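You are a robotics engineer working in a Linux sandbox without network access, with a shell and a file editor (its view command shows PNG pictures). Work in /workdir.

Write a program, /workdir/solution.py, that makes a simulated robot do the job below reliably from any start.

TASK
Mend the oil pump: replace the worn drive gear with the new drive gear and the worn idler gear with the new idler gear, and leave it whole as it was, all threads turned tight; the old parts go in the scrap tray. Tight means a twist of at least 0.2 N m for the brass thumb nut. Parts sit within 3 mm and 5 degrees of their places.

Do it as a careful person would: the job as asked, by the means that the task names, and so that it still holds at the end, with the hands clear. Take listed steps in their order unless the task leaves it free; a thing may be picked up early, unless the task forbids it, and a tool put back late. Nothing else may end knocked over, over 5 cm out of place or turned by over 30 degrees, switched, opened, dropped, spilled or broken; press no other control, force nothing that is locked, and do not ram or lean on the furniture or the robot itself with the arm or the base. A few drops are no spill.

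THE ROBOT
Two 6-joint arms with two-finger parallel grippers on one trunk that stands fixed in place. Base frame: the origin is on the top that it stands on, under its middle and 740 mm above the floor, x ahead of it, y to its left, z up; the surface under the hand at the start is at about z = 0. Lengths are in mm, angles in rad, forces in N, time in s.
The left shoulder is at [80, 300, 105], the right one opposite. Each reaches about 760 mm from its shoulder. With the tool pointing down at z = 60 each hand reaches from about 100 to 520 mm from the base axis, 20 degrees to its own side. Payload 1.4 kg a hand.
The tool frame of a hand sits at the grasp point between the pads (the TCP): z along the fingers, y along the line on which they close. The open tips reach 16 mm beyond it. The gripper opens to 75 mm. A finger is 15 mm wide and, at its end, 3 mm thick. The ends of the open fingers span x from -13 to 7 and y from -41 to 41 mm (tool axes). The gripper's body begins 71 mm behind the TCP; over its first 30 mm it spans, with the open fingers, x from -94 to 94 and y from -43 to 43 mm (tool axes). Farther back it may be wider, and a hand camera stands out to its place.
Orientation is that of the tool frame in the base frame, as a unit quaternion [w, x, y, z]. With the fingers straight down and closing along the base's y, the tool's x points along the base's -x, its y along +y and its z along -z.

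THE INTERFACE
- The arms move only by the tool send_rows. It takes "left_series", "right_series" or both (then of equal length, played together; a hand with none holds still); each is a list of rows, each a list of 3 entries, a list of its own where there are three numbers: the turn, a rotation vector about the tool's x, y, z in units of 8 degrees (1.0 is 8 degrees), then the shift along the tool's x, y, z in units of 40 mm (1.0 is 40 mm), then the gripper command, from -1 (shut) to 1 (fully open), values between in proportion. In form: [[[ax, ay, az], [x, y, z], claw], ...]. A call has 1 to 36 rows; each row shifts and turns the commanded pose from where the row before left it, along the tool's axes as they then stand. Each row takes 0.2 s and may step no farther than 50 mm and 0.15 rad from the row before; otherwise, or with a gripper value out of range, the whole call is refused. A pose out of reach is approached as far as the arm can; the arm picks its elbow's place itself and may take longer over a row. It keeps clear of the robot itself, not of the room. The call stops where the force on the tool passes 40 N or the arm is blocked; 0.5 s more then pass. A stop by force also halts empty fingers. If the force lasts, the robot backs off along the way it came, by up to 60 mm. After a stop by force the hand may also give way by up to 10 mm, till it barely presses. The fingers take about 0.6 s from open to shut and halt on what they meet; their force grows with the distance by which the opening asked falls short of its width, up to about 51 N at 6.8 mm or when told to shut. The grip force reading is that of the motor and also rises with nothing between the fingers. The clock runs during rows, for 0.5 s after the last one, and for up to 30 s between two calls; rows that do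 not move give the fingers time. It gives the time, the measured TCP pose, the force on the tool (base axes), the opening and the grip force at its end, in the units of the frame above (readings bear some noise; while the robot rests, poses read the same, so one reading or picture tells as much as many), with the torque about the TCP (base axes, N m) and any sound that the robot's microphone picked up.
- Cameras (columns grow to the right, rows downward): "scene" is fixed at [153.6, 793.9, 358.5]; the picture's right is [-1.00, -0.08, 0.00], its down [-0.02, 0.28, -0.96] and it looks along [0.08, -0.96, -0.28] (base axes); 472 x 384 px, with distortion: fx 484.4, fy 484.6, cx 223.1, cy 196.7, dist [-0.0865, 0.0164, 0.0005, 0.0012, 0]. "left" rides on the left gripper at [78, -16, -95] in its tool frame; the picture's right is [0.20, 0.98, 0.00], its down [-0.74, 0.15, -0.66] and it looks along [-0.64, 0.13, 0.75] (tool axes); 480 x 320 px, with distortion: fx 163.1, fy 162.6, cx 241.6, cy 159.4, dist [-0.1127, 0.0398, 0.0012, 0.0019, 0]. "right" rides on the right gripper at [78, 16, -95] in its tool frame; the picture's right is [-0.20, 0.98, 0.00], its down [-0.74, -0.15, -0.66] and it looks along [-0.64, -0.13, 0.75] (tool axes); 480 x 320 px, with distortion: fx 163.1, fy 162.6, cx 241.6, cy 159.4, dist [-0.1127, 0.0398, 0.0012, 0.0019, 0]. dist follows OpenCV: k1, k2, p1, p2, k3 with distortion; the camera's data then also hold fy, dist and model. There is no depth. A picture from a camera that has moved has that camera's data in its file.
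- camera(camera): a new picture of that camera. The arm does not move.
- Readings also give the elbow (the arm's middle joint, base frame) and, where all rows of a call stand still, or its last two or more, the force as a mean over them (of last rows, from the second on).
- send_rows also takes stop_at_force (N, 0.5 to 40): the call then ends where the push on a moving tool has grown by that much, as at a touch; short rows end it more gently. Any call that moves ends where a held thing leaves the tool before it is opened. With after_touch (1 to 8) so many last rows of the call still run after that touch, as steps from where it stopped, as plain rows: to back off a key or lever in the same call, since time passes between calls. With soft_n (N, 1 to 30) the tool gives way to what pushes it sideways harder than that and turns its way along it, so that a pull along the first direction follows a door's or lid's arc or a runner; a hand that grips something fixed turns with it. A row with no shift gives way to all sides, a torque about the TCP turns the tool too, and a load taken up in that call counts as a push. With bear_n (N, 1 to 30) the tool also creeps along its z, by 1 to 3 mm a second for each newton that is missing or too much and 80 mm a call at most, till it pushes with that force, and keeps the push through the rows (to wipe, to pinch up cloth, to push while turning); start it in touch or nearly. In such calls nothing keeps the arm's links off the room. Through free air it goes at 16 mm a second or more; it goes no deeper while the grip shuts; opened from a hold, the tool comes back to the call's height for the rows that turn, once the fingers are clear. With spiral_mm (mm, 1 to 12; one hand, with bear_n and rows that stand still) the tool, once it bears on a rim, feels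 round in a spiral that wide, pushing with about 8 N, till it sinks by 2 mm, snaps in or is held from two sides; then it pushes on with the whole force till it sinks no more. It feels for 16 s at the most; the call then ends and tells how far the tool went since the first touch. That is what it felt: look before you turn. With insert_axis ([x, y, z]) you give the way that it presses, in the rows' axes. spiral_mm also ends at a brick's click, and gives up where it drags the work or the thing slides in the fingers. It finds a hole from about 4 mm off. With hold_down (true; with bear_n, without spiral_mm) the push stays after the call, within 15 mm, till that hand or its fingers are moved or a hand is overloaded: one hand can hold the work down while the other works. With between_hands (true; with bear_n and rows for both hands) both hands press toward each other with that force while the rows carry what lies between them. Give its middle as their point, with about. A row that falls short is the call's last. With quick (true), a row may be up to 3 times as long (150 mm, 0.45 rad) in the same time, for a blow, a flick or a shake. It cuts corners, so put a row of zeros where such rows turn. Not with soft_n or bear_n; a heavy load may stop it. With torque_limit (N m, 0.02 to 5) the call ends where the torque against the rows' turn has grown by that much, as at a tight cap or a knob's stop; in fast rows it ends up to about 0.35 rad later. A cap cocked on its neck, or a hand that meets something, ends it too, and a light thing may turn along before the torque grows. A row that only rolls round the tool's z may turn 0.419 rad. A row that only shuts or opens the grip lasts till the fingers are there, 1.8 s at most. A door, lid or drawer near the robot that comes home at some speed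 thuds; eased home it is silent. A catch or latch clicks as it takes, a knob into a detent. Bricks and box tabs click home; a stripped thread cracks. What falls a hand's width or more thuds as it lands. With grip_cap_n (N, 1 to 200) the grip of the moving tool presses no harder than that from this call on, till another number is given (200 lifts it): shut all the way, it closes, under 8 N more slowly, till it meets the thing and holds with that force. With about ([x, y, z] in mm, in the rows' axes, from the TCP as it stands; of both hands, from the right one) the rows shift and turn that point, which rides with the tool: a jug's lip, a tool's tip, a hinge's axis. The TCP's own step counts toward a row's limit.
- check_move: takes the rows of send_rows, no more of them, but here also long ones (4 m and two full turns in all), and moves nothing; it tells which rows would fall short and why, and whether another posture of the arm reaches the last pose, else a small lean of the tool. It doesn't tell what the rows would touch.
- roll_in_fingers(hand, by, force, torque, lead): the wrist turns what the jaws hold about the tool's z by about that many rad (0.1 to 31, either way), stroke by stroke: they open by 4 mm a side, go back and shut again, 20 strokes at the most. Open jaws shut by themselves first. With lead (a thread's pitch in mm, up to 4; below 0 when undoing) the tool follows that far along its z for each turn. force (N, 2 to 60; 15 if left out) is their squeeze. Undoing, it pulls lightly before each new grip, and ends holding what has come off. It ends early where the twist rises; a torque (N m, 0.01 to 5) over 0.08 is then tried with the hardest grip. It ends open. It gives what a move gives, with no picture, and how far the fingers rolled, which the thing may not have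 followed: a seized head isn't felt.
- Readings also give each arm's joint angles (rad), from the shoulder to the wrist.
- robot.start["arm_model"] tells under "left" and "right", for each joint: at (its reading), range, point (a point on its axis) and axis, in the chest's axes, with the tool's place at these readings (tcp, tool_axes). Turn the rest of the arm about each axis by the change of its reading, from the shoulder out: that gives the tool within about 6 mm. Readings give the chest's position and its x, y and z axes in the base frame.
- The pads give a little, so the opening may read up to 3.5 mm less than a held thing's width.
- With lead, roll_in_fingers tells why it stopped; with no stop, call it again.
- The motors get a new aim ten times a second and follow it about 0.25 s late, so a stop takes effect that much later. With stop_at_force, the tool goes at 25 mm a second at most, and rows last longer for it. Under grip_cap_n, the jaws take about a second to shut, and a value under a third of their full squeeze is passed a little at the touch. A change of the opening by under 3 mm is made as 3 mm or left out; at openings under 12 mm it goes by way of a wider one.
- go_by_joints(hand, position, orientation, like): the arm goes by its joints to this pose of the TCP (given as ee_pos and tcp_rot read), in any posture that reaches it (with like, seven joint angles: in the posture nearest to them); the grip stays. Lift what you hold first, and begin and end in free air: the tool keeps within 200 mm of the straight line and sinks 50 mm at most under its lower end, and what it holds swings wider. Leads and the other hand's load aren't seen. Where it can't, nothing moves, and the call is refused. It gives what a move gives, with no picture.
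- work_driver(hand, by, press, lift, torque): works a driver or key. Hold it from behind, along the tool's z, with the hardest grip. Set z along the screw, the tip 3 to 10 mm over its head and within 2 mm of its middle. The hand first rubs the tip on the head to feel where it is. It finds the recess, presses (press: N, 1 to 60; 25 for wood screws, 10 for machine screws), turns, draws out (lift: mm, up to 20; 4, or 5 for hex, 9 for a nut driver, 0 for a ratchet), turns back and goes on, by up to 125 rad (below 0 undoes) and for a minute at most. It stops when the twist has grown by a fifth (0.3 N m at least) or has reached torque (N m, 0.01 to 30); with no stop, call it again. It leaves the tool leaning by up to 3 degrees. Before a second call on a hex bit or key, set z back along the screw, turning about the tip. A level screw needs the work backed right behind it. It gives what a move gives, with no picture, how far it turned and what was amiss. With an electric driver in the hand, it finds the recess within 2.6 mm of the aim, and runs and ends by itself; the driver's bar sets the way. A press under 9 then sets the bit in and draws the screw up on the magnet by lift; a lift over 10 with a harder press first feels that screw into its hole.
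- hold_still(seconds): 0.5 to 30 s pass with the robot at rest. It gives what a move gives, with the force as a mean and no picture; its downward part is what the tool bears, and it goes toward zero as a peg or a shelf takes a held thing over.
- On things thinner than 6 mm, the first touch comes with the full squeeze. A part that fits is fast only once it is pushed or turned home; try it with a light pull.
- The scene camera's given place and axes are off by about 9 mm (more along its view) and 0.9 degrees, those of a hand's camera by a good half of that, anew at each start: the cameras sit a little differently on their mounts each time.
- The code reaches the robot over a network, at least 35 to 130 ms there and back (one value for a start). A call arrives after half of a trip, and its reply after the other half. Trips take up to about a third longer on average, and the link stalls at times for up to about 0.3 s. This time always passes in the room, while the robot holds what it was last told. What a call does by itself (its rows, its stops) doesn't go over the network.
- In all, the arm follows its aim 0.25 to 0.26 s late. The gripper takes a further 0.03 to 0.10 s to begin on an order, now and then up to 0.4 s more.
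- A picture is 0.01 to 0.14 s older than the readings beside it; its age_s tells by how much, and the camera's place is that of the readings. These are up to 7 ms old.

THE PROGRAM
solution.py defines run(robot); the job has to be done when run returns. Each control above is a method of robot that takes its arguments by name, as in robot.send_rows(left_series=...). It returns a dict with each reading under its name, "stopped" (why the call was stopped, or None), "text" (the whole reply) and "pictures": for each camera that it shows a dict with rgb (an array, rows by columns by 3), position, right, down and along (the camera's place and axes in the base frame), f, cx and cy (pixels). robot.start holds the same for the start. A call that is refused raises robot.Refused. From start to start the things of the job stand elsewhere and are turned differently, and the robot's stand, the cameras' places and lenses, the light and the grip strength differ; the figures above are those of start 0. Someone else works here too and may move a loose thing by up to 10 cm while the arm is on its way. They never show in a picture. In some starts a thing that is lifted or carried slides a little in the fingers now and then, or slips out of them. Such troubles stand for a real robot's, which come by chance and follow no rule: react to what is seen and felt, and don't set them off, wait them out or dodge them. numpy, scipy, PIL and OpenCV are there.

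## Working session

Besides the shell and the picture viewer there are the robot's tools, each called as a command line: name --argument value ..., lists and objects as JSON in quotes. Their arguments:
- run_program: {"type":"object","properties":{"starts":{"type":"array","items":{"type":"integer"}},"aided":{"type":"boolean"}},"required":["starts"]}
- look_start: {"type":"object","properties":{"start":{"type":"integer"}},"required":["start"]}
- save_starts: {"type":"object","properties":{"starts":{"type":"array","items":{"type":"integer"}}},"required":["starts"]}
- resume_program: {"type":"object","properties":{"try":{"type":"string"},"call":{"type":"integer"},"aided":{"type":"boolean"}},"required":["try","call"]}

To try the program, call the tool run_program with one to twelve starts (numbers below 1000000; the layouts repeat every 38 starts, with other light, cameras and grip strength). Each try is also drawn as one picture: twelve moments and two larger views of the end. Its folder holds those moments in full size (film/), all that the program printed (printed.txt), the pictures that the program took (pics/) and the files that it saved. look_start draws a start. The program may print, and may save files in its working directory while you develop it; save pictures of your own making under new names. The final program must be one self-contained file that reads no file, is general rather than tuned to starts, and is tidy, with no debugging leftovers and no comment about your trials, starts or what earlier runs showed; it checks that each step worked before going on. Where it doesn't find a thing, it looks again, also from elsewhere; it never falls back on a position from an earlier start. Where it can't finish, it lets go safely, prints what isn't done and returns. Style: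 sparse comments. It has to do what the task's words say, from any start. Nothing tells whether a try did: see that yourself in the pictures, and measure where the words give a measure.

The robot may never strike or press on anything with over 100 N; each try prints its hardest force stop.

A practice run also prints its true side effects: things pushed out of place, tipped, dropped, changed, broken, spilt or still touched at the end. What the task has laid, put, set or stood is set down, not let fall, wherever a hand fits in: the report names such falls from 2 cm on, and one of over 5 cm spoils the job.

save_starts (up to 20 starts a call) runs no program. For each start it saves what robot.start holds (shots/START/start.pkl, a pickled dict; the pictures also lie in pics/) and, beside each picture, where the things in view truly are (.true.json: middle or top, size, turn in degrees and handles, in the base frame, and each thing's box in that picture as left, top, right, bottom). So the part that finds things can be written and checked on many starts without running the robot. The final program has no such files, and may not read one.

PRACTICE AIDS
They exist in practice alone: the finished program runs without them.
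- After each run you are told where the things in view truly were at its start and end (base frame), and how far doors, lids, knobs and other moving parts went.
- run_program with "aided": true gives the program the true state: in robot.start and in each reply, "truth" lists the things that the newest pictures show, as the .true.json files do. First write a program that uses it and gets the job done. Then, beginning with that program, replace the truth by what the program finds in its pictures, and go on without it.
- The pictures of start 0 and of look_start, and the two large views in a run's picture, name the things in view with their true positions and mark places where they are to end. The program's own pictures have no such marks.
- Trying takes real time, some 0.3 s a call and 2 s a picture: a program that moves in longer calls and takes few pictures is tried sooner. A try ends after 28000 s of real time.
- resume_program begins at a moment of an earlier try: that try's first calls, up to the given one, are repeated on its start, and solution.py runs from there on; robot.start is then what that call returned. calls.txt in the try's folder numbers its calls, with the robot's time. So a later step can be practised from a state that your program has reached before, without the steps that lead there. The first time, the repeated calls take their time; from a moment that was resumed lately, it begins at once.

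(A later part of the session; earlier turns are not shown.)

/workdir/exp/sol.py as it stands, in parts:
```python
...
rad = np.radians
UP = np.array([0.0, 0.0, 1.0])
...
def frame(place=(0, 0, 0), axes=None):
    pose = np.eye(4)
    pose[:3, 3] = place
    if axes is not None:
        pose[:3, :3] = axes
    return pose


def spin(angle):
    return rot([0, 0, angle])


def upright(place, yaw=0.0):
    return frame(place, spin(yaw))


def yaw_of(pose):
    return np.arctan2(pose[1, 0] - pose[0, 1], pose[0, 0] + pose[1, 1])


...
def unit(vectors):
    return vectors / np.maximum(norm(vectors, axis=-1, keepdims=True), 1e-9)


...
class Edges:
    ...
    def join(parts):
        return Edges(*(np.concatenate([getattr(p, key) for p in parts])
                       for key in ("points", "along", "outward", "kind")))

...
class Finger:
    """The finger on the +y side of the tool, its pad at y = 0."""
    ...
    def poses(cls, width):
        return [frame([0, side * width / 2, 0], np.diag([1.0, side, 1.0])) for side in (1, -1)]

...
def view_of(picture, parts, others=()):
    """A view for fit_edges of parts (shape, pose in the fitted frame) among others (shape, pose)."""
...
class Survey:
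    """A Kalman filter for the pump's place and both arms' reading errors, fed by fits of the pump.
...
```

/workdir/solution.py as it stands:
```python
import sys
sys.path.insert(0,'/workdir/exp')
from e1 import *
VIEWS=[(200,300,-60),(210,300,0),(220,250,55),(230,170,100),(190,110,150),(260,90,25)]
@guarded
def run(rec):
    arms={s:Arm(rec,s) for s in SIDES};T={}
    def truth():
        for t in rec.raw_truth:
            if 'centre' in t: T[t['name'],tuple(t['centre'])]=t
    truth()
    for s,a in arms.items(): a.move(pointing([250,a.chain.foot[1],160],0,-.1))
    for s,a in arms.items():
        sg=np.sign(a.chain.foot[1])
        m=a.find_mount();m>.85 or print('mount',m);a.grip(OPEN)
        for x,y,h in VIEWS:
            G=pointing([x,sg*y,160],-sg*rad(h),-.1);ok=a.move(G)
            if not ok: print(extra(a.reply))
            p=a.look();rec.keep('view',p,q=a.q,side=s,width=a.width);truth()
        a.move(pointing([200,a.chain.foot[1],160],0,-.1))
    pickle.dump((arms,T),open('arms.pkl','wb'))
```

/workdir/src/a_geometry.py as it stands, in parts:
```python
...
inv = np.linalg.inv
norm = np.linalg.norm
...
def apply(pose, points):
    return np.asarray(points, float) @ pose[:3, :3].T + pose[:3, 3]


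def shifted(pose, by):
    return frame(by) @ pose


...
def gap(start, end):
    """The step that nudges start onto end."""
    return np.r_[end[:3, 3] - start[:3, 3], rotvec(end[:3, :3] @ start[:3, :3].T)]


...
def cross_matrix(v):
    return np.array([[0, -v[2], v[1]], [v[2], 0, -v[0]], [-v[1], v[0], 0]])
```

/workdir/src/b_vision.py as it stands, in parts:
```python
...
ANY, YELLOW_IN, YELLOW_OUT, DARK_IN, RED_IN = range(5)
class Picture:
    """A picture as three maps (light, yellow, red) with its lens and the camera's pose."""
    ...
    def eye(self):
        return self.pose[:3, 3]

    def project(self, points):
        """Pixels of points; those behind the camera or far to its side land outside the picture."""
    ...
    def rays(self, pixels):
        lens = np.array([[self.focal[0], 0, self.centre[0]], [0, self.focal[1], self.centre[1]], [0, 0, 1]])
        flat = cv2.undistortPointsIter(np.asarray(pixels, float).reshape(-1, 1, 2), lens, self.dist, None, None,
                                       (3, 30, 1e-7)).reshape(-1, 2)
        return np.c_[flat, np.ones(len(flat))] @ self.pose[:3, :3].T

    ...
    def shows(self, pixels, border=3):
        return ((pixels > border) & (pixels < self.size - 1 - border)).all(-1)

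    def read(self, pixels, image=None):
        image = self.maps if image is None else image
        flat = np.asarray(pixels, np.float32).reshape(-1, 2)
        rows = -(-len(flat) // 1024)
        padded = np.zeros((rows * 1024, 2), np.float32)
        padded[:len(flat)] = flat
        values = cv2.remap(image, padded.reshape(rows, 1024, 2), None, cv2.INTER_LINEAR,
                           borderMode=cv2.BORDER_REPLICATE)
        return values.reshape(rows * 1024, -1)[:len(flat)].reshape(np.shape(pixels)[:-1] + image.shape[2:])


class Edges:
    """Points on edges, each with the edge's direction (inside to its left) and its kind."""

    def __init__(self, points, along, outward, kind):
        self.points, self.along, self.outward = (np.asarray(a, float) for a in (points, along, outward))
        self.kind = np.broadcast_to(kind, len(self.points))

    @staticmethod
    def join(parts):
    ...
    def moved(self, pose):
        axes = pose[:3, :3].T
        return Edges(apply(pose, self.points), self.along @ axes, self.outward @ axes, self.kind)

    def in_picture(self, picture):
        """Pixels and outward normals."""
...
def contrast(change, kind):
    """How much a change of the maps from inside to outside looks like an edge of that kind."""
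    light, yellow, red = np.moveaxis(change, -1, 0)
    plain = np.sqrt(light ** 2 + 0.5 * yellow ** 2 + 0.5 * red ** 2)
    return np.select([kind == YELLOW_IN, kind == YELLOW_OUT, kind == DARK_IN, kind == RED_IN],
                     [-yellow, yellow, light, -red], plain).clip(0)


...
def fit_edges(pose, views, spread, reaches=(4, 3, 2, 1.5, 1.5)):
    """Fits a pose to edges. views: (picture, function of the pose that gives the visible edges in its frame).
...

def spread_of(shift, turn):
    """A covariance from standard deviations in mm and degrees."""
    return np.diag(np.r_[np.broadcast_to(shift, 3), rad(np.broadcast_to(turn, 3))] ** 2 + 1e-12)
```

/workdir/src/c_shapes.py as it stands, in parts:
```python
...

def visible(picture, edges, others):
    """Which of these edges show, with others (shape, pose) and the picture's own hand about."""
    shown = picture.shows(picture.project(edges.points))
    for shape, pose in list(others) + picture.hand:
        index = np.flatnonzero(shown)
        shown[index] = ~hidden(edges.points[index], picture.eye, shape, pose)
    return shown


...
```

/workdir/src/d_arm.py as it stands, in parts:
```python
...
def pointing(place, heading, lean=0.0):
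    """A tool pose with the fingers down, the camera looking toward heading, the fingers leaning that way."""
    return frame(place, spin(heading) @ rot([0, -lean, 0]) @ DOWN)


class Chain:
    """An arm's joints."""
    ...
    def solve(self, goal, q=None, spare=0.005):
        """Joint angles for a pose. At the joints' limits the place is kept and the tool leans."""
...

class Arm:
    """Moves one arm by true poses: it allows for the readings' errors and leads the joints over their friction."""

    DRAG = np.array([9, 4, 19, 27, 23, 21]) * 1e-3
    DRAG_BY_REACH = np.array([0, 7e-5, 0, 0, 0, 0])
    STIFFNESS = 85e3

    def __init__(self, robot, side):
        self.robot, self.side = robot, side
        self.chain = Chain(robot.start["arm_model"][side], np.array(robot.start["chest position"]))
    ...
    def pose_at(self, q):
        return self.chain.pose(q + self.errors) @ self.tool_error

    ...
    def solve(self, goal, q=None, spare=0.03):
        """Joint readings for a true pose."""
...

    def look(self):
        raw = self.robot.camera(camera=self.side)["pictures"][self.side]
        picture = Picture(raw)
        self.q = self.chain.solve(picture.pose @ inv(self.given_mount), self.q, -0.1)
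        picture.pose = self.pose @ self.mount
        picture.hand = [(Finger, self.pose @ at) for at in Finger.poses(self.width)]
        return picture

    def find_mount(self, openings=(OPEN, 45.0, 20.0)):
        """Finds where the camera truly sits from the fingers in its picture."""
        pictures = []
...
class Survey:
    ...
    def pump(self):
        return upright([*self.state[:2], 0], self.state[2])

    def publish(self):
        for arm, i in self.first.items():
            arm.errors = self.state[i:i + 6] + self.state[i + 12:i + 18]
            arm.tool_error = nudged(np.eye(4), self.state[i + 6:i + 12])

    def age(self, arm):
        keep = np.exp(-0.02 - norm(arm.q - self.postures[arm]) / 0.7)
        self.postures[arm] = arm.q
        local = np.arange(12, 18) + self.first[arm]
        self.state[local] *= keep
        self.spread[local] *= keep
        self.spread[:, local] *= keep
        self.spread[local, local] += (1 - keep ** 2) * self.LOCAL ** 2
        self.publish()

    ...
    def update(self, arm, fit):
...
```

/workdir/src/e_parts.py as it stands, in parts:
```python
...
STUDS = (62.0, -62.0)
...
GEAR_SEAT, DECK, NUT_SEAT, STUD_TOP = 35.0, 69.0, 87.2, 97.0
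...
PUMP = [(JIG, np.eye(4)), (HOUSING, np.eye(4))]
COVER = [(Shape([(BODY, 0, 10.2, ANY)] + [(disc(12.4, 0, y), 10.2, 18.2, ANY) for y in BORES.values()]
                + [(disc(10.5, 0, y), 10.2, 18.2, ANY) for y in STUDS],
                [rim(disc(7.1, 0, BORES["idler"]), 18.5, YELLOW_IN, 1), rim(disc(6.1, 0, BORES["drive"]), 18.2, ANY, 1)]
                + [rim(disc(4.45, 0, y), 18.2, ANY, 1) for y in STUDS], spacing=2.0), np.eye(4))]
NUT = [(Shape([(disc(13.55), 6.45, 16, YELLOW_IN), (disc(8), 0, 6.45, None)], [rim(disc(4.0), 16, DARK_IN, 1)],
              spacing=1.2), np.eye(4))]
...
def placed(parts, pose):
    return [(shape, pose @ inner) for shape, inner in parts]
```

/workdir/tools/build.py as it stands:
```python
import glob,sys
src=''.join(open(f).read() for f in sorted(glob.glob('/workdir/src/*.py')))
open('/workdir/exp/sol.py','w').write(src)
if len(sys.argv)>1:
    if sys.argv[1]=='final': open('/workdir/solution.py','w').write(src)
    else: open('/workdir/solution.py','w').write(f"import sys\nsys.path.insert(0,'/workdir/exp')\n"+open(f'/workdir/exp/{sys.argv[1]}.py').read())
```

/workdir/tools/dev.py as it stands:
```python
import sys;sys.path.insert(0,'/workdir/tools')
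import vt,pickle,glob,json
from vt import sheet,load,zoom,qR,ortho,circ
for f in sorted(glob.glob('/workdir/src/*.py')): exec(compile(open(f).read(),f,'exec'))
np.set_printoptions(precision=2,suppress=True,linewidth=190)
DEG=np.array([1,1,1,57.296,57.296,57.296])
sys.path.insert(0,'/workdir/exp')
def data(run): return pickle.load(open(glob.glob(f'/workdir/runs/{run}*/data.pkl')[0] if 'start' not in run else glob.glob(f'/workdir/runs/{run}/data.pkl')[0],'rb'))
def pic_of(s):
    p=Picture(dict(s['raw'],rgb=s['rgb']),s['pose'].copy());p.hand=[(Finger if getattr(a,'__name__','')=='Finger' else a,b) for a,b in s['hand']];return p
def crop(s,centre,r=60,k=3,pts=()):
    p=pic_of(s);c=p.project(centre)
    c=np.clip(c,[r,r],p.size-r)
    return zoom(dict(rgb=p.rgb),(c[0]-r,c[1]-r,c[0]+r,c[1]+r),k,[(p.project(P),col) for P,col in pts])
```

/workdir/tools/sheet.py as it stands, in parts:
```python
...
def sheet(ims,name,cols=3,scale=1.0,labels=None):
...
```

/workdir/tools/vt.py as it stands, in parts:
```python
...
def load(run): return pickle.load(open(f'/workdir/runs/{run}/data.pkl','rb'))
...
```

View /workdir/shots/12/pics/000_scene.png

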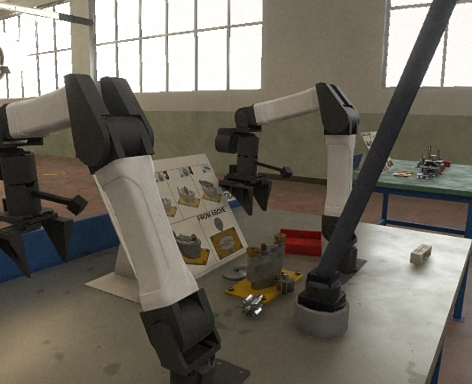

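```bash
cd /workdir && python3 - <<'E'
import re
s=open('src/d_arm.py').read()
s=s.replace('''    def look(self):
        raw = self.robot.camera(camera=self.side)["pictures"][self.side]
        picture = Picture(raw)
        self.q = self.chain.solve(picture.pose @ inv(self.given_mount), self.q, -0.1)
        picture.pose = self.pose @ self.mount
        picture.hand = [(Finger, self.pose @ at) for at in Finger.poses(self.width)]
        return picture
''','''    def look(self):
        shot = Shot(self.robot.camera(camera=self.side)["pictures"][self.side])
        self.q = self.chain.solve(shot.pose @ inv(self.given_mount), self.q, -0.1)
        return shot.taken(self)

    def links(self, q=None):
        """Balls (centre, radius) round the arm from its foot to the wrist."""
        joints = self.chain.links((self.q if q is None else q) + self.errors)[1]
        return np.vstack([beads(a, b, 45, 45) for a, b in zip([self.chain.foot, *joints], joints)])
''')
s=s.replace('''class Arm:
''','''class Shot(Picture):
    """A hand camera's picture. Its pose follows what is known of the arm."""

    def taken(self, arm):
        self.arm, self.q, self.width = arm, arm.q, arm.width
        return self.refresh()

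    def refresh(self):
        self.tool = self.arm.pose_at(self.q)
        self.pose = self.tool @ self.arm.mount
        self.hand = [(Finger, self.tool @ at) for at in Finger.poses(self.width)]
        return self


class Arm:
''',1)
s=s[:s.index('    def age(self, arm):')]+'''    def age(self, arm, q):
        keep = np.exp(-0.02 - norm(q - self.postures[arm]) / 0.7)
        self.postures[arm] = q
        local = np.arange(12, 18) + self.first[arm]
        self.state[local] *= keep
        self.spread[local] *= keep
        self.spread[:, local] *= keep
        self.spread[local, local] += (1 - keep ** 2) * self.LOCAL ** 2
        self.publish()

    def slopes(self, shot):
        """How the pump's apparent pose changes with the state."""
        pose, jacobian = shot.arm.chain.jacobian(shot.q + shot.arm.errors)
        carry = -np.eye(6)
        carry[:3, 3:] = cross_matrix(self.pump[:3, 3] - pose[:3, 3])
        slopes, i = np.zeros((6, len(self.state))), self.first[shot.arm]
        slopes[:, i:i + 18] = carry @ np.c_[jacobian, np.kron(np.eye(2), pose[:3, :3]), jacobian]
        slopes[[0, 1, 5], [0, 1, 2]] = 1
        return slopes

    def sight(self, shot, parts, others=(), least=0.5):
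        """Fits the pump in a shot and learns from it. Returns the share of its edges that were found."""
        self.age(shot.arm, shot.q)
        slopes = self.slopes(shot.refresh())
        expected = slopes @ self.spread @ slopes.T
        doubt, view = np.sqrt(expected.diagonal()[:3].max()), view_of(shot, parts, others)
        guess, reaches = self.pump, (5, 4, 3, 2, 1.5, 1.5)
        if doubt > 2.5:
            guess, reaches = slide(guess, view, min(3 * doubt, 45)), (8, 7, 6) + reaches
        fit = fit_edges(guess, [view], 4 * expected + spread_of(2, 0.5), reaches)
        if fit.count < 80:
            return 0.0
        if fit.support > least:
            gain = self.spread @ slopes.T @ inv(expected + inv(fit.information + inv(spread_of(50, 20))))
            self.state += gain @ gap(self.pump, fit.pose)
            self.spread -= gain @ slopes @ self.spread
            self.spread = (self.spread + self.spread.T) / 2
            self.publish()
            shot.refresh()
        return fit.support
'''
open('src/d_arm.py','w').write(s)

s=open('src/b_vision.py').read()
s=s.replace('''def spread_of(''','''def slide(pose, view, reach):
    """The pose, moved across the line of sight by up to reach, at which a view's edges show best."""
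    picture, edges = view[0], view[1](pose).moved(pose)
    if len(edges) < 10:
        return pose
    edges = edges[::1 + len(edges) // 300]
    pixels, normals = edges.in_picture(picture)
    middle = edges.points.mean(0)
    centre, depth = picture.project(middle), (middle - picture.eye) @ picture.pose[:3, 2]
    span = int(reach * picture.focal[0] / depth) + 1
    steps = np.linspace(-span, span, min(2 * span + 1, 41))
    shifts = np.array(list(itertools.product(steps, steps)))
    at, across = pixels + shifts[:, None], normals * (0.6 + steps[1] - steps[0])
    strength = contrast(picture.read(at + across) - picture.read(at - across), edges.kind)
    score = (np.minimum(strength, 0.4) * np.where(edges.kind == ANY, 0.6, 1) * picture.shows(at)).sum(1)
    best = shifts[(score * (1 - 0.1 * (norm(shifts, axis=1) / span) ** 2)).argmax()]
    return shifted(pose, picture.eye + depth * picture.rays(centre + best)[0] - middle)


def spread_of(''')
open('src/b_vision.py','w').write(s)

s=open('src/a_geometry.py').read()
s+='''

def beads(start, end, first, last):
    """Balls (centre, radius) along a line, their radius going from first to last."""
    count = int(norm(np.subtract(end, start)) / (0.35 * (first + last))) + 2
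    return np.linspace([*start, first], [*end, last], count)


def carried(pose, balls):
    return np.c_[apply(pose, balls[:, :3]), balls[:, 3]]


def grid(*axes):
    return np.stack(np.meshgrid(*axes, indexing="ij"), -1).astype(float)
'''
open('src/a_geometry.py','w').write(s)
E
cat >> tools/dev.py <<'E'
class _R:
    def __init__(s,st): s.start=st
def survey(run):
    import sol
    d=data(run);old,T=pickle.load(open(glob.glob(f'/workdir/runs/{run}/arms.pkl')[0],'rb'))
    arms={}
    for s,o in old.items():
        a=Arm.__new__(Arm);a.__dict__.update(o.__dict__);c=Chain.__new__(Chain);c.__dict__.update(o.chain.__dict__);a.chain=c;arms[s]=a
    shots=[]
    for s in d['shots']:
        a=arms[s['side']];a.q,a.width=s['q'],s['width']
        p=Shot(dict(s['raw'],rgb=s['rgb']),s['pose']).taken(a);o=arms['left' if s['side']=='right' else 'right']
        p.robot=np.vstack([a.links(),o.links(o.solve(pointing([250 if o.side=='right' else 200,o.chain.foot[1],160],0,-.1)))]);shots.append(p)
    return arms,shots,{k[0]:v for k,v in T.items()}
RUNS=sorted(p.split('/')[-1] for p in glob.glob('/workdir/runs/02[89]_*'))
E
python3 tools/build.py
cat > /tmp/v.py <<'E'
exec(open('/workdir/tools/dev.py').read())
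arms,shots,T=survey('028_start12')
def hand_balls(width):
    out=[]
    for at in Finger.poses(width):
        for z,o,i,b in zip(Finger.Z,Finger.OUTER,Finger.INNER,Finger.BACK):
            r=max((o-i)/2,1.5)
            out.append(carried(at,beads([Finger.FRONT-r,i+r,z],[min(b+r,Finger.FRONT-r),i+r,z],r,r)))
    return np.vstack(out)
ims=[]
for p in (shots[1],shots[7]):
    im=cv2.resize(p.rgb,None,fx=2,fy=2)
    for name,col,P in (('b',(255,0,0),grid(np.linspace(-94,6,11),[-43,43],[-71,-101]).reshape(-1,3)),('c',(0,255,0),grid([6],np.linspace(-60,60,13),[-71,-81,-91,-101,-131]).reshape(-1,3)),('f',(255,255,0),hand_balls(75)[:,:3])):
        for u in p.project(apply(p.tool,P)): cv2.circle(im,tuple((2*u).astype(int)),2,col,-1)
    ims.append(im[::-1,::-1])
cv2.imwrite('/workdir/view/a.png',np.hstack(ims)[...,::-1])
print(len(hand_balls(75)))
E
python3 /tmp/v.py
```

```text
204
```

View /workdir/view/a.png

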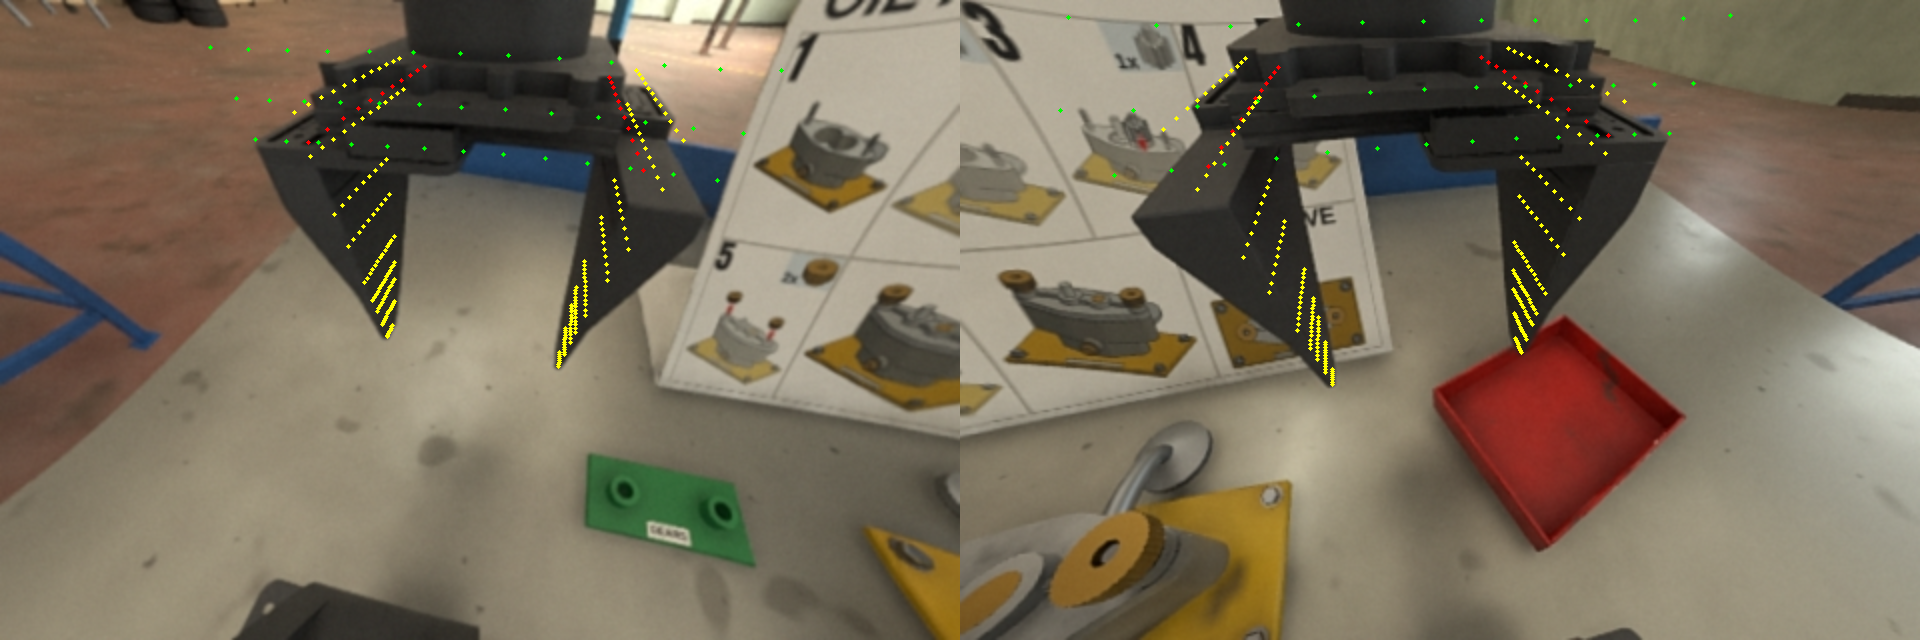

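```bash
cd /workdir && python3 - <<'E'
s=open('src/c_shapes.py').read()
s=s.replace('''def visible(picture''','''def hand_balls(width):
    """Balls (centre, radius) that fill the hand, in the tool's frame."""
    parts = [beads([x, -24, -91], [x, 24, -91], 22, 22) for x in (-75, -55, -35, -15)]
    parts += [beads([-44, 0, -110], [-44, 0, -170], 35, 35), beads([-84, 0, -166], [-44, 0, -240], 45, 45),
              beads([0, 0, -140], [60, 0, -135], 14, 14), beads([90, -22, -110], [90, 22, -110], 20, 20)]
    for z in (14, 11, 8, 4.5, 1, -3, -7, -12, -18, -25, -33, -43, -55, -66):
        outer, inner, back = (np.interp(-z, -Finger.Z, side) for side in (Finger.OUTER, Finger.INNER, Finger.BACK))
        r = (outer - inner) / 2
        row = beads([Finger.FRONT - r, inner + r, z], [max(back, -94) + r, inner + r, z], 1.5 * r, 1.5 * r)
        parts += [carried(at, np.c_[row[:, :3], np.full(len(row), r)]) for at in Finger.poses(width)]
    return np.vstack(parts)


def visible(picture''')
open('src/c_shapes.py','w').write(s)
s=open('src/b_vision.py').read()
s=s.replace('''class Edges:''','''    def uncovered(self, balls):
        """A map that is 1 where none of the balls (centre, radius) shows."""
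        pixels = grid(np.arange(1.5, self.size[1], 4), np.arange(1.5, self.size[0], 4))[..., ::-1]
        centres = balls[:, :3] - self.eye
        reach = (centres ** 2).sum(1) - balls[:, 3] ** 2
        covered = (unit(self.rays(pixels)) @ centres[reach > 0].T > np.sqrt(reach[reach > 0])).any(1)
        free = cv2.erode((~covered).reshape(pixels.shape[:2]).astype(np.float32), np.ones((3, 3)))
        return cv2.resize(free, tuple(self.size))


class Edges:''').replace('image.shape[2:])\n\n\n    def uncovered','image.shape[2:])\n\n    def uncovered')
open('src/b_vision.py','w').write(s)
s=open('src/e_parts.py').read()
s+='''

CLOSED = PUMP + placed(COVER, frame([0, 0, DECK])) + [placed(NUT, frame([0, y, NUT_SEAT]))[0] for y in STUDS]
'''
open('src/e_parts.py','w').write(s)
E
cat > src/f_search.py <<'E'


# ---------------------------------------------------------------- finding things on the bench

CELL = 4.0
BENCH = grid(np.arange(-80, 620, CELL), np.arange(-600, 601, CELL), [0])[:, :, 0]


def from_above(shots, z, measure):
    """A measure of each shot over the bench's cells at a height; NaN where the shot doesn't show the cell."""
    layers = []
    for shot in shots:
        pixels = shot.project(BENCH + z * UP)
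        shown = shot.shows(pixels, 5) & (shot.read(pixels, shot.free) > 0.9) & (norm(BENCH - shot.eye, axis=2) < 560)
        layers.append(np.where(shown, shot.read(pixels, measure(shot).astype(np.float32)), np.nan))
    return np.array(layers)


def peaks(score, count, apart):
    """The highest cells, some distance apart."""
    score, found = score.copy(), []
    for _ in range(count):
        cell = np.unravel_index(score.argmax(), score.shape)
        found.append(cell)
        score[norm(BENCH - BENCH[cell], axis=2) < apart] = score.min()
    return found


def slabs(shots, z, colour, size):
    """Likely poses of a coloured rectangle, best first."""
    layers = from_above(shots, z, colour)
    share = (np.nansum(layers, 0) / (np.isfinite(layers).sum(0) + 1)).astype(np.float32)
    steps, yaws, scores = np.arange(-140, 141, CELL), rad(np.arange(-90, 90, 6)), []
    for yaw in yaws:
        outside = (np.abs(grid(steps, steps) @ spin(yaw)[:2, :2]) - np.divide(size, 2)).max(2)
        kernel = 1.0 * (outside < 0) - 0.7 * (np.abs(outside - 16) < 12)
        scores.append(cv2.filter2D(share, -1, kernel / (outside < 0).sum(), borderType=cv2.BORDER_CONSTANT))
    best, turn = np.max(scores, 0), np.argmax(scores, 0)
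    return [upright(BENCH[cell], yaws[turn[cell]]) for cell in peaks(best, 3, 60) if best[cell] > 0.08]


def tint(shot, channel, least):
    """Where a shot is that much more yellow (1) or red (2) than its middling colour."""
    values = shot.maps[..., channel]
    return ((values - np.median(values) - least) / 0.15 + 0.5).clip(0, 1)


def yellow(shot):
    return tint(shot, 1, 0.5) * (1 - tint(shot, 2, 0.75))


def red(shot):
    return tint(shot, 2, 0.8)
E
python3 tools/build.py
cat > /tmp/v.py <<'E'
exec(open('/workdir/tools/dev.py').read())
import time
ims=[]
for run in RUNS:
    arms,shots,T=survey(run);t=time.time()
    for p in shots: p.free=p.uncovered(np.vstack([p.robot,carried(p.tool,hand_balls(p.width))]))
    P=slabs(shots,8,yellow,(99,188));R=slabs(shots,15,red,(150,130))
    f=lambda L:[np.r_[g[:2,3],np.degrees(yaw_of(g))].round().astype(int).tolist() for g in L]
    print(run,T['pump cover']['centre'][:2],f(P),T['scrap tray']['centre'][:2],T['scrap tray']['yaw'],f(R),round(time.time()-t,1))
    p=shots[10];ims.append(np.hstack([p.rgb*(0.4+.6*p.free[...,None]),np.dstack([red(p),yellow(p),0*red(p)])*255])[::-1,::-1].astype(np.uint8))
sheet(ims[:12],'a',3,.6)
E
python3 /tmp/v.py
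```

```text
028_start12 [170.0, -100.0] [[172, -108, 0], [376, -220, 12], [368, -160, -6]] [228.0, -403.0] -69.0 [[224, -408, -72], [200, -352, -66], [248, -464, -66]] 0.5
028_start2 [170.0, -150.0] [[172, -164, 0], [168, -104, 36], [176, -224, -48]] [272.0, -419.0] -53.0 [[272, -420, -48], [320, -456, 48], [236, -372, -54]] 0.5
028_start8 [270.0, -100.0] [[268, -100, 0], [568, -288, 0], [556, -148, 6]] [227.0, -405.0] -73.0 [[224, -408, -72], [212, -348, -78], [248, -464, -66]] 0.5
029_start41 [220.0, -50.0] [[220, -48, 0], [488, -64, -48], [216, 12, 6]] [356.0, -298.0] -72.0 [[368, -308, -72], [344, -252, -66], [392, -364, 30]] 0.5
029_start42 [320.0, -150.0] [[304, -148, -6], [356, -116, 48], [348, -196, -84]] [236.0, -354.0] -88.0 [[244, -360, -84], [244, -300, -90], [248, -420, 0]] 0.5
029_start52 [220.0, 0.0] [[224, 8, 0], [220, -52, -6], [220, 68, 6]] [240.0, -258.0] -78.0 [[244, -256, -78], [256, -316, -78], [232, -196, -78]] 0.5
029_start54 [320.0, -150.0] [[316, -160, -6], [540, -380, 0], [552, -320, 36]] [275.0, -388.0] -115.0 [[272, -400, 60], [296, -344, 72], [248, -456, 66]] 0.5
029_start55 [170.0, -100.0] [[172, -104, 0], [504, -380, 0], [504, -320, 0]] [238.0, -338.0] -60.0 [[232, -348, -66], [208, -292, -66], [256, -404, -66]] 0.5
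029_start63 [270.0, -100.0] [[264, -108, 0], [568, -340, 0], [568, -280, 0]] [229.0, -412.0] -121.0 [[240, -424, 60], [276, -376, -42], [216, -480, 66]] 0.5
029_start65 [220.0, 50.0] [[216, 56, 0], [464, 44, 0], [216, -4, 0]] [357.0, -265.0] -61.0 [[352, -268, -66], [328, -212, -72], [388, -220, 72]] 0.5
029_start66 [120.0, -100.0] [[112, -112, 0], [124, -52, 36], [388, -220, 0]] [211.0, -373.0] -88.0 [[204, -368, -84], [208, -308, 84], [208, -428, -84]] 0.5
029_start71 [170.0, 50.0] [[168, 60, 0], [168, 120, 0], [168, 0, 0]] [287.0, -156.0] -113.0 [[292, -144, 66], [316, -88, 66], [268, -200, 66]] 0.5
029_start75 [270.0, -100.0] [[268, -108, 0], [572, -52, -6], [572, -120, -6]] [261.0, -400.0] -50.0 [[260, -408, -48], [224, -360, -54], [296, -456, -54]] 0.5
```

View /workdir/view/a.png

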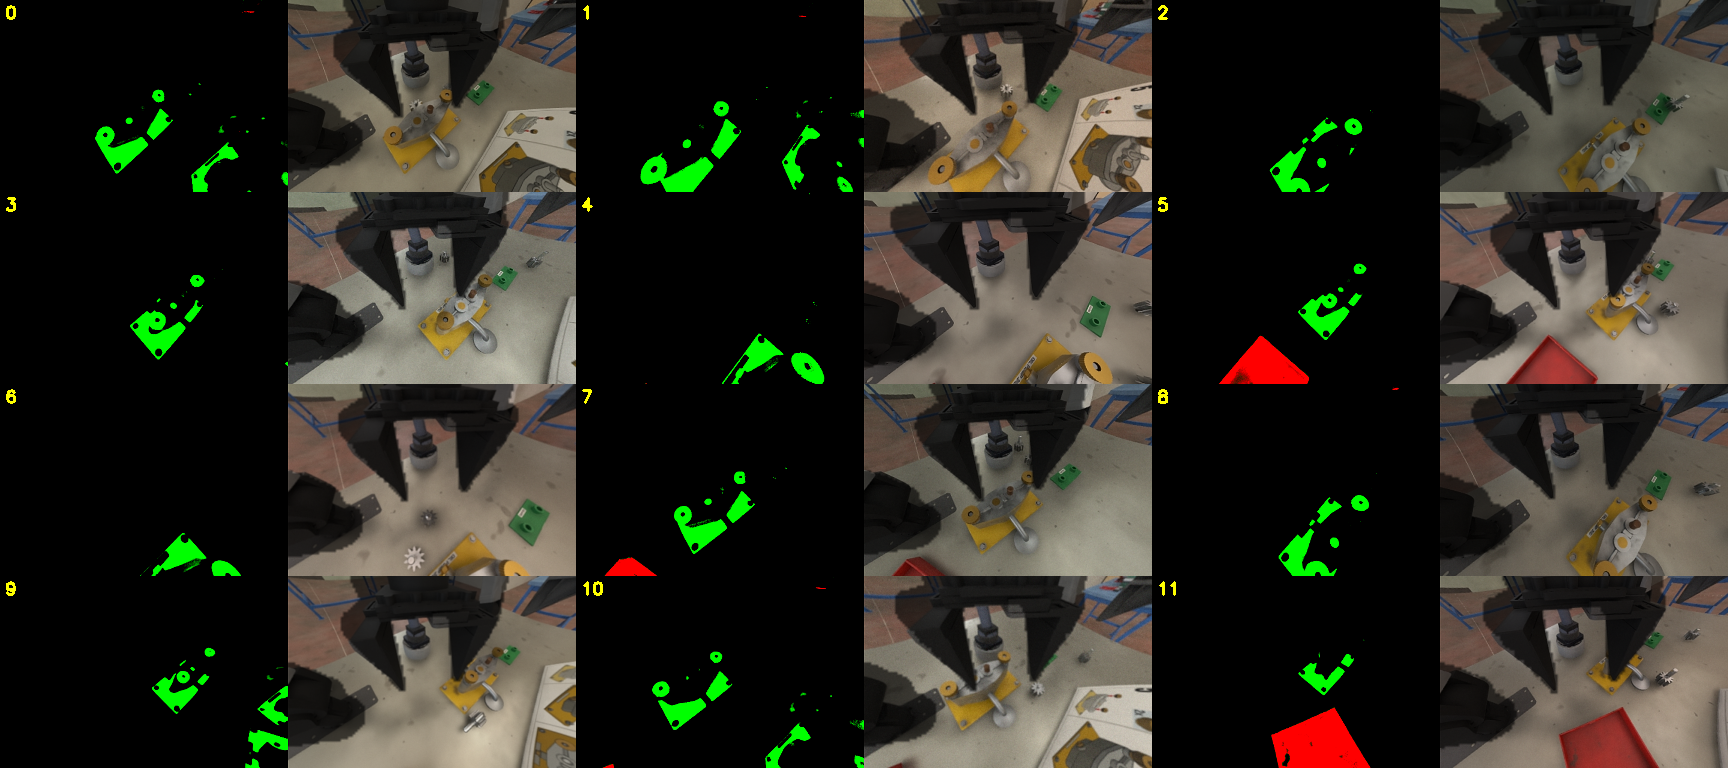

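```bash
cd /workdir && cat >> src/f_search.py <<'E'


def survey_pump(arms, shots):
    """Finds the pump in the shots and learns the arms' errors from it."""

    def attempt(pose):
        survey = Survey(arms, pose)
        survey.publish()
        size = [len(view_of(shot.refresh(), CLOSED)[1](pose)) / norm(shot.eye - pose[:3, 3]) for shot in shots]
        return survey, sum(max(survey.sight(shots[i], CLOSED) - 0.45, 0) for i in np.argsort(size)[::-1])

    for pose in slabs(shots, 8, yellow, (99, 188)):
        tries = [attempt(pose @ upright([0, 0, 0], turn)) for turn in (0, np.pi)]
        survey, score = max(tries, key=lambda pair: pair[1])
        if score > 0.4:
            survey.publish()
            for shot in shots:
                shot.refresh()
            return survey
    return None
E
python3 tools/build.py
cat > /tmp/v.py <<'E'
exec(open('/workdir/tools/dev.py').read())
import time
o=Survey.sight;log=[]
def sg(s,shot,*a,**k):
    r=o(s,shot,*a,**k);log.append(f"{shot.arm.side[0]}{r*100:.0f}");return r
Survey.sight=sg
for run in RUNS:
    arms,shots,T=survey(run);t=time.time();log.clear()
    for p in shots: p.free=p.uncovered(np.vstack([p.robot,carried(p.tool,hand_balls(p.width))]))
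    S=survey_pump(list(arms.values()),shots)
    print(run,S.state[:2]-T['pump cover']['centre'][:2],np.degrees(S.state[2]).round(1),round(time.time()-t,1),' '.join(log[:12]),'|',' '.join(log[12:18]))
E
python3 /tmp/v.py
```

```text
028_start12 [3.69 1.16] 1.0 1.9 r76 r74 l70 l50 r84 r75 l48 r87 l60 r0 l0 l0 | r67 r70 l63 r69 l48 r73
028_start2 [ 5.14 10.92] 2.4 2.0 r76 r64 r75 r79 l41 l73 r81 l66 l58 r71 l0 l0 | r66 r58 r67 r67 l42 l22
028_start8 [ 0.77 -1.07] -0.1 1.9 r75 r81 r64 l77 l74 r71 l55 r67 r59 l81 l0 l0 | r69 r71 r60 l69 l73 r66
029_start41 [ 1.11 -4.09] -1.5 1.9 r84 l79 r77 r73 l77 l68 r82 r74 l84 l79 r0 l0 | r76 r68 l74 r69 l70 l62
029_start42 [0.97 7.5 ] 0.7 1.9 r84 r81 r86 r85 l70 l73 r91 l37 r89 l78 l0 l0 | r82 r78 r78 r79 l65 l69
029_start52 [-3.   -3.33] -0.8 2.0 r78 l76 l73 r76 l69 r70 l83 r82 l71 r68 r0 l0 | r70 l69 l68 r70 l62 r66
029_start54 [-1.07  3.78] 0.9 2.3 r74 r65 r73 r68 l71 l78 r77 l47 r84 l80 l0 l0 | r71 r63 r68 l65 r63 l72
029_start55 [ 3.93 -2.38] 0.2 2.0 r77 r73 l70 r74 l46 r92 r84 l71 l54 r0 l0 l0 | r69 r67 l62 r71 r76 l44
029_start63 [-6.    9.55] 2.0 2.4 r79 r74 r79 l51 l71 r33 l37 r76 r88 l0 l0 l0 | r71 r71 r69 l40 l68 r31
029_start65 [ 8.59 -2.93] -1.3 2.1 l77 r76 l78 l68 r67 r53 l80 l69 r52 r90 l0 r0 | l72 l70 r71 l63 r64 r52
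029_start66 [11.7  -1.83] 1.0 1.9 r68 r70 r77 l73 l63 l70 l84 r89 r93 r0 l0 l0 | r63 r61 r71 l56 l60 l64
029_start71 [ 2.51 -5.43] -1.3 2.0 r73 l81 l61 l62 r64 l59 l70 r72 r61 r0 r0 l0 | l67 r64 l56 l60 r61 l56
029_start75 [ 7.94 -1.32] -0.6 2.0 r71 r79 r69 r71 l72 l75 l47 r67 r88 l82 l0 l0 | r64 r69 r66 r65 l66 l71
```

```bash
cd /workdir && cat >> tools/dev.py <<'E'
def ready(run):
    arms,shots,T=survey(run)
    for p in shots: p.free=p.uncovered(np.vstack([p.robot,carried(p.tool,hand_balls(p.width))]))
    S=survey_pump(list(arms.values()),shots)
    return arms,shots,T,S
def top(a,lo,hi,marks=(),k=2):
    im=np.nan_to_num((a-lo)/(hi-lo)).clip(0,1)*255
    im=np.dstack([im]*3) if im.ndim==2 else im
    im=cv2.resize(im.astype(np.uint8),None,fx=k,fy=k,interpolation=cv2.INTER_NEAREST)
    for (x,y),col in marks: cv2.circle(im,(int(((y-BENCH[0,0,1])/CELL+.5)*k),int(((x-BENCH[0,0,0])/CELL+.5)*k)),7*k,col,1)
    return np.ascontiguousarray(im[::-1,::-1])
E
cat > /tmp/v.py <<'E'
exec(open('/workdir/tools/dev.py').read())
import warnings;warnings.simplefilter('ignore')
def busy(shot):
    l=shot.maps[...,0]
    band=np.abs(cv2.GaussianBlur(l,(0,0),.8)-cv2.GaussianBlur(l,(0,0),2.0))
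    return cv2.GaussianBlur(band,(0,0),3)
ims=[]
for run in RUNS[:12]:
    arms,shots,T,S=ready(run)
    L=from_above(shots,20,busy)
    m=np.nanmin(L,0)
    ims.append(top(np.nan_to_num(m,nan=.01),0,.04,[(T[n]['centre'][:2],(255,0,0)) for n in T if 'new' in n]))
sheet(ims,'a',3,1,RUNS)
E
python3 /tmp/v.py
```

```text
(no output)
```

View /workdir/view/a.png

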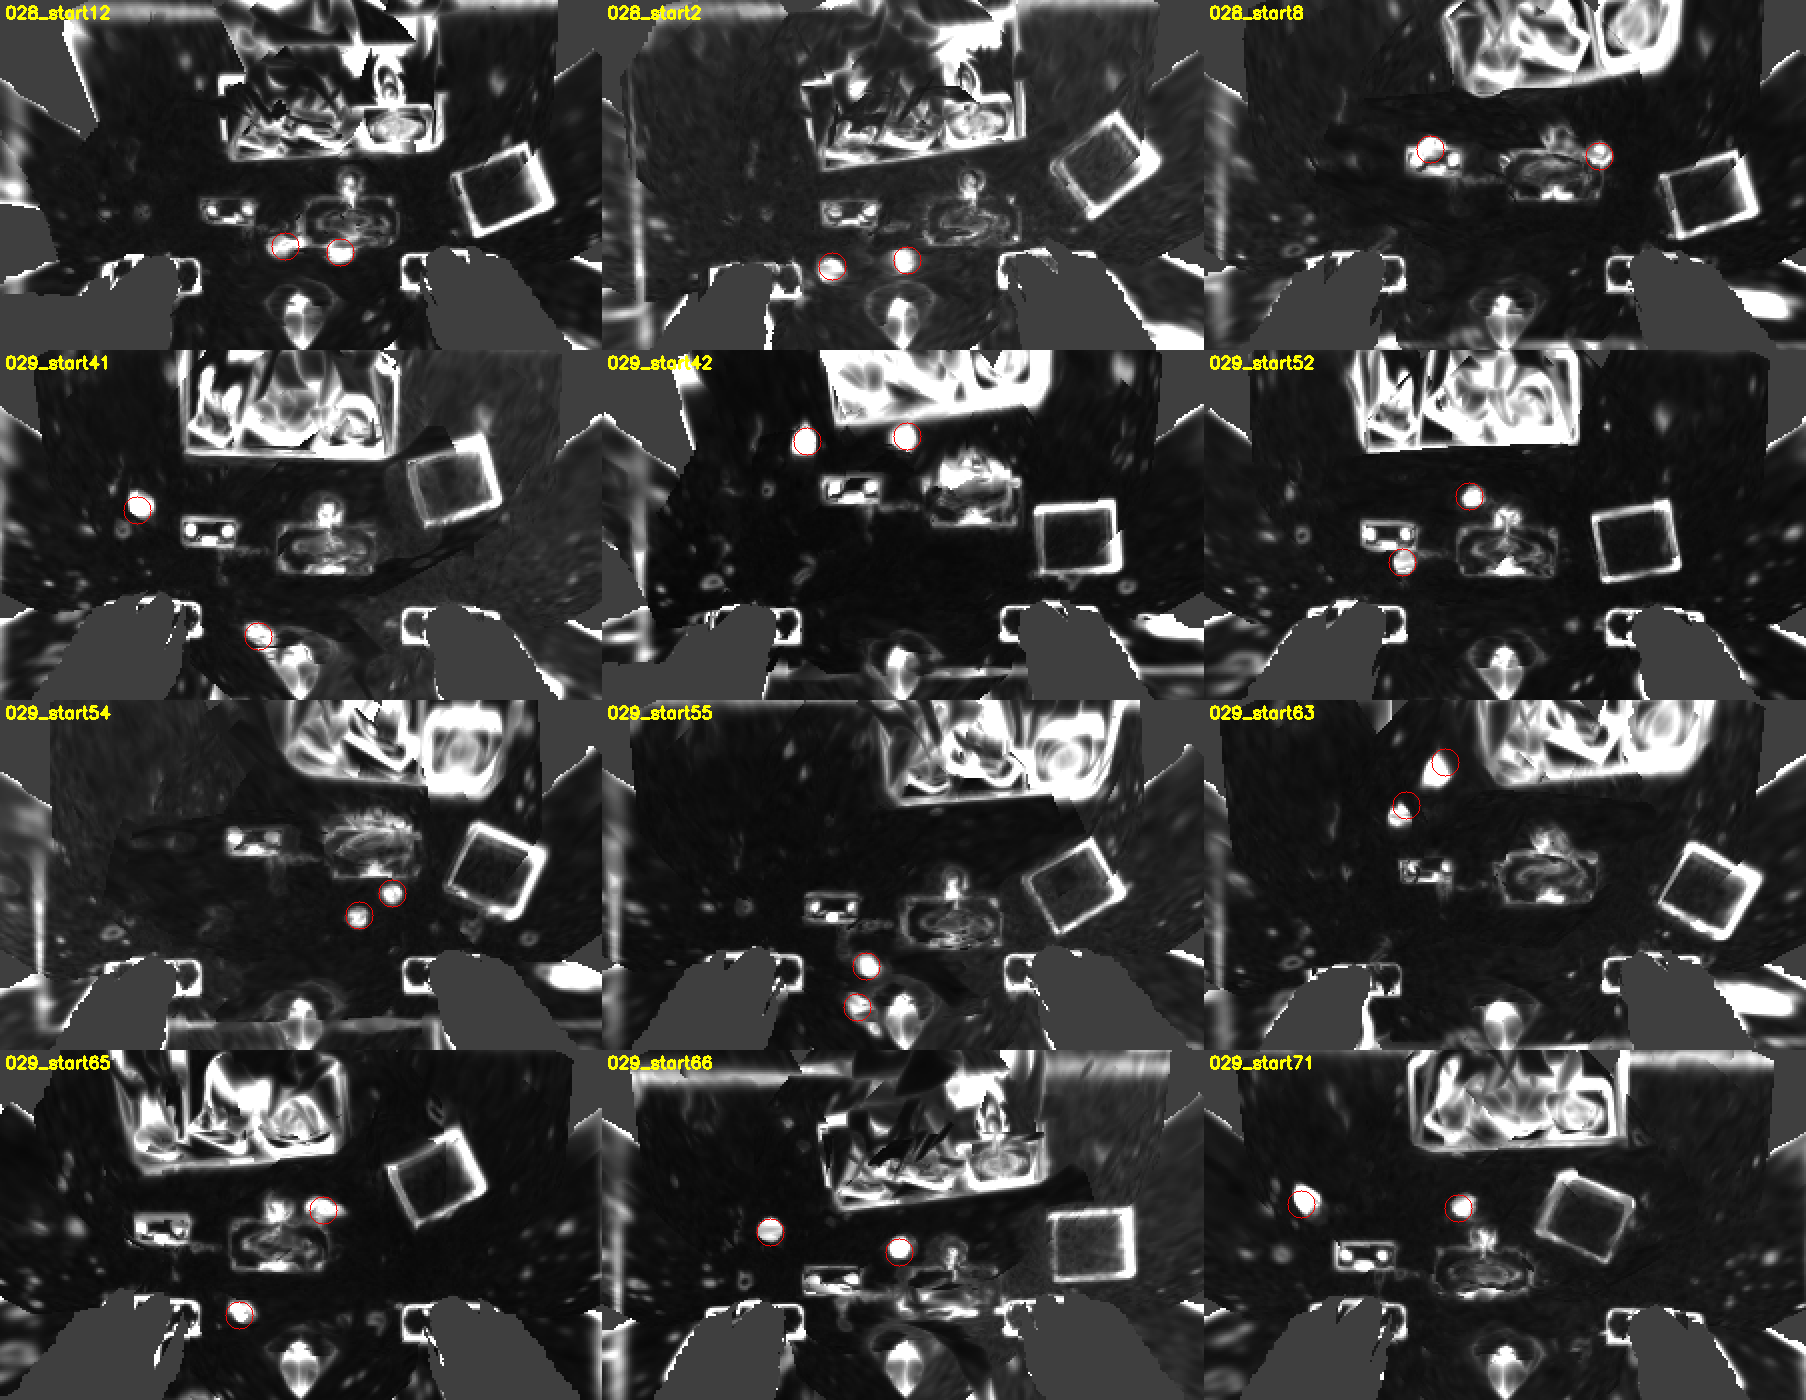

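```bash
cd /workdir && python3 - <<'E'
s=open('src/f_search.py').read()
a=s.index('def slabs(');b=s.index('def tint(')
s=s[:a]+'''def matches(share, pattern, yaws):
    """Poses at which a pattern (a function of x and y in its own frame) fits a map of the bench, best first."""
    steps, scores = np.arange(-280, 281, CELL), []
    for yaw in yaws:
        kernel = pattern(*np.moveaxis(grid(steps, steps) @ spin(yaw)[:2, :2], 2, 0))
        scores.append(cv2.filter2D(share, -1, kernel / (kernel > 0).sum(), borderType=cv2.BORDER_CONSTANT))
    best, turn = np.max(scores, 0), np.argmax(scores, 0)
    return [upright(BENCH[cell], yaws[turn[cell]]) for cell in peaks(best, 3, 60) if best[cell] > 0.08]


def slabs(shots, z, colour, length, width):
    """Likely poses of a coloured rectangle."""

    def pattern(x, y):
        outside = np.maximum(np.abs(x) - length / 2, np.abs(y) - width / 2)
        return (outside < 0) - 0.7 * (np.abs(outside - 16) < 12)

    layers = from_above(shots, z, colour)
    return matches(np.nansum(layers, 0) / (np.isfinite(layers).sum(0) + 1), pattern, rad(np.arange(-90, 90, 6)))


'''+s[b:]
s=s.replace('(99, 188)','99, 188')
s=s.replace('''def survey_pump(''','''def texture(shot):
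    light = shot.maps[..., 0]
    detail = np.abs(cv2.GaussianBlur(light, (0, 0), 0.8) - cv2.GaussianBlur(light, (0, 0), 2.0))
    detail = cv2.GaussianBlur(detail, (0, 0), 3.0)
    return ((detail - np.percentile(detail, 20)) / 0.04).clip(0, 1)


def colour(shot):
    tints = cv2.GaussianBlur(shot.maps[..., 1:], (0, 0), 1.0)
    return (norm(tints - np.median(tints, (0, 1)), axis=2) / 0.4 - 0.3).clip(0, 1)


def in_all(shots, z, measure):
    """The least that any shot shows of a measure at each cell, so that what only hides the cell drops out."""
    return np.fmin.reduce(from_above(shots, z, measure))


def find_leaflet(shots):
    """The pose of the middle of the leaflet's front foot, x pointing behind it."""

    def pattern(x, y):
        outside = np.maximum(-x, np.abs(y) - 212)
        return ((outside < 0) - 2.0 * (outside > 0) * (outside < 36)) * (x < 90)

    share = np.nan_to_num(3 * in_all(shots, 0, texture)).clip(0, 1) * (BENCH[..., 0] > 130)
    return matches(share, pattern, rad(np.arange(-45, 46, 3)))[:1]


def survey_pump(''')
open('src/f_search.py','w').write(s)
E
python3 tools/build.py
cat > /tmp/v.py <<'E'
exec(open('/workdir/tools/dev.py').read())
import time
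ims=[]
for run in RUNS:
    arms,shots,T,S=ready(run);t=time.time()
    L=find_leaflet(shots)[0];c=T['leaflet'];g=upright([*c['centre'][:2],0],rad(c['yaw']+90))
    print(run,apply(inv(g),L[:3,3])[:2],np.degrees(yaw_of(inv(g)@L)).round(),round(time.time()-t,1))
    m=np.nan_to_num(in_all(shots,20,texture));col=np.nan_to_num(in_all(shots,20,colour))
    ims.append(top(np.dstack([m,col,m]),0,1,[(T[n]['centre'][:2],(255,255,0)) for n in T if 'new' in n]+[(apply(L,[0,y,0])[:2],(0,255,255)) for y in (-210,0,210)]))
sheet(ims[:12],'a',3,1,RUNS)
E
python3 /tmp/v.py
```

```text
028_start12 [-103.43   -5.59] 0.0 0.2
028_start2 [-103.53    9.88] 3.0 0.2
028_start8 [-112.59   -0.61] -3.0 0.2
029_start41 [-101.  -13.] 0.0 0.2
029_start42 [-115.78    8.15] 3.0 0.2
029_start52 [-107.23    0.48] -4.0 0.2
029_start54 [-122.45    9.05] -1.0 0.2
029_start55 [-109.03   17.65] -4.0 0.2
029_start63 [-120.79   26.36] 0.0 0.2
029_start65 [-99.95  -9.89] -1.0 0.2
029_start66 [-99.46  -5.92] 2.0 0.2
029_start71 [-104.64   -9.54] -3.0 0.2
029_start75 [-114.07   -3.01] -1.0 0.2
```

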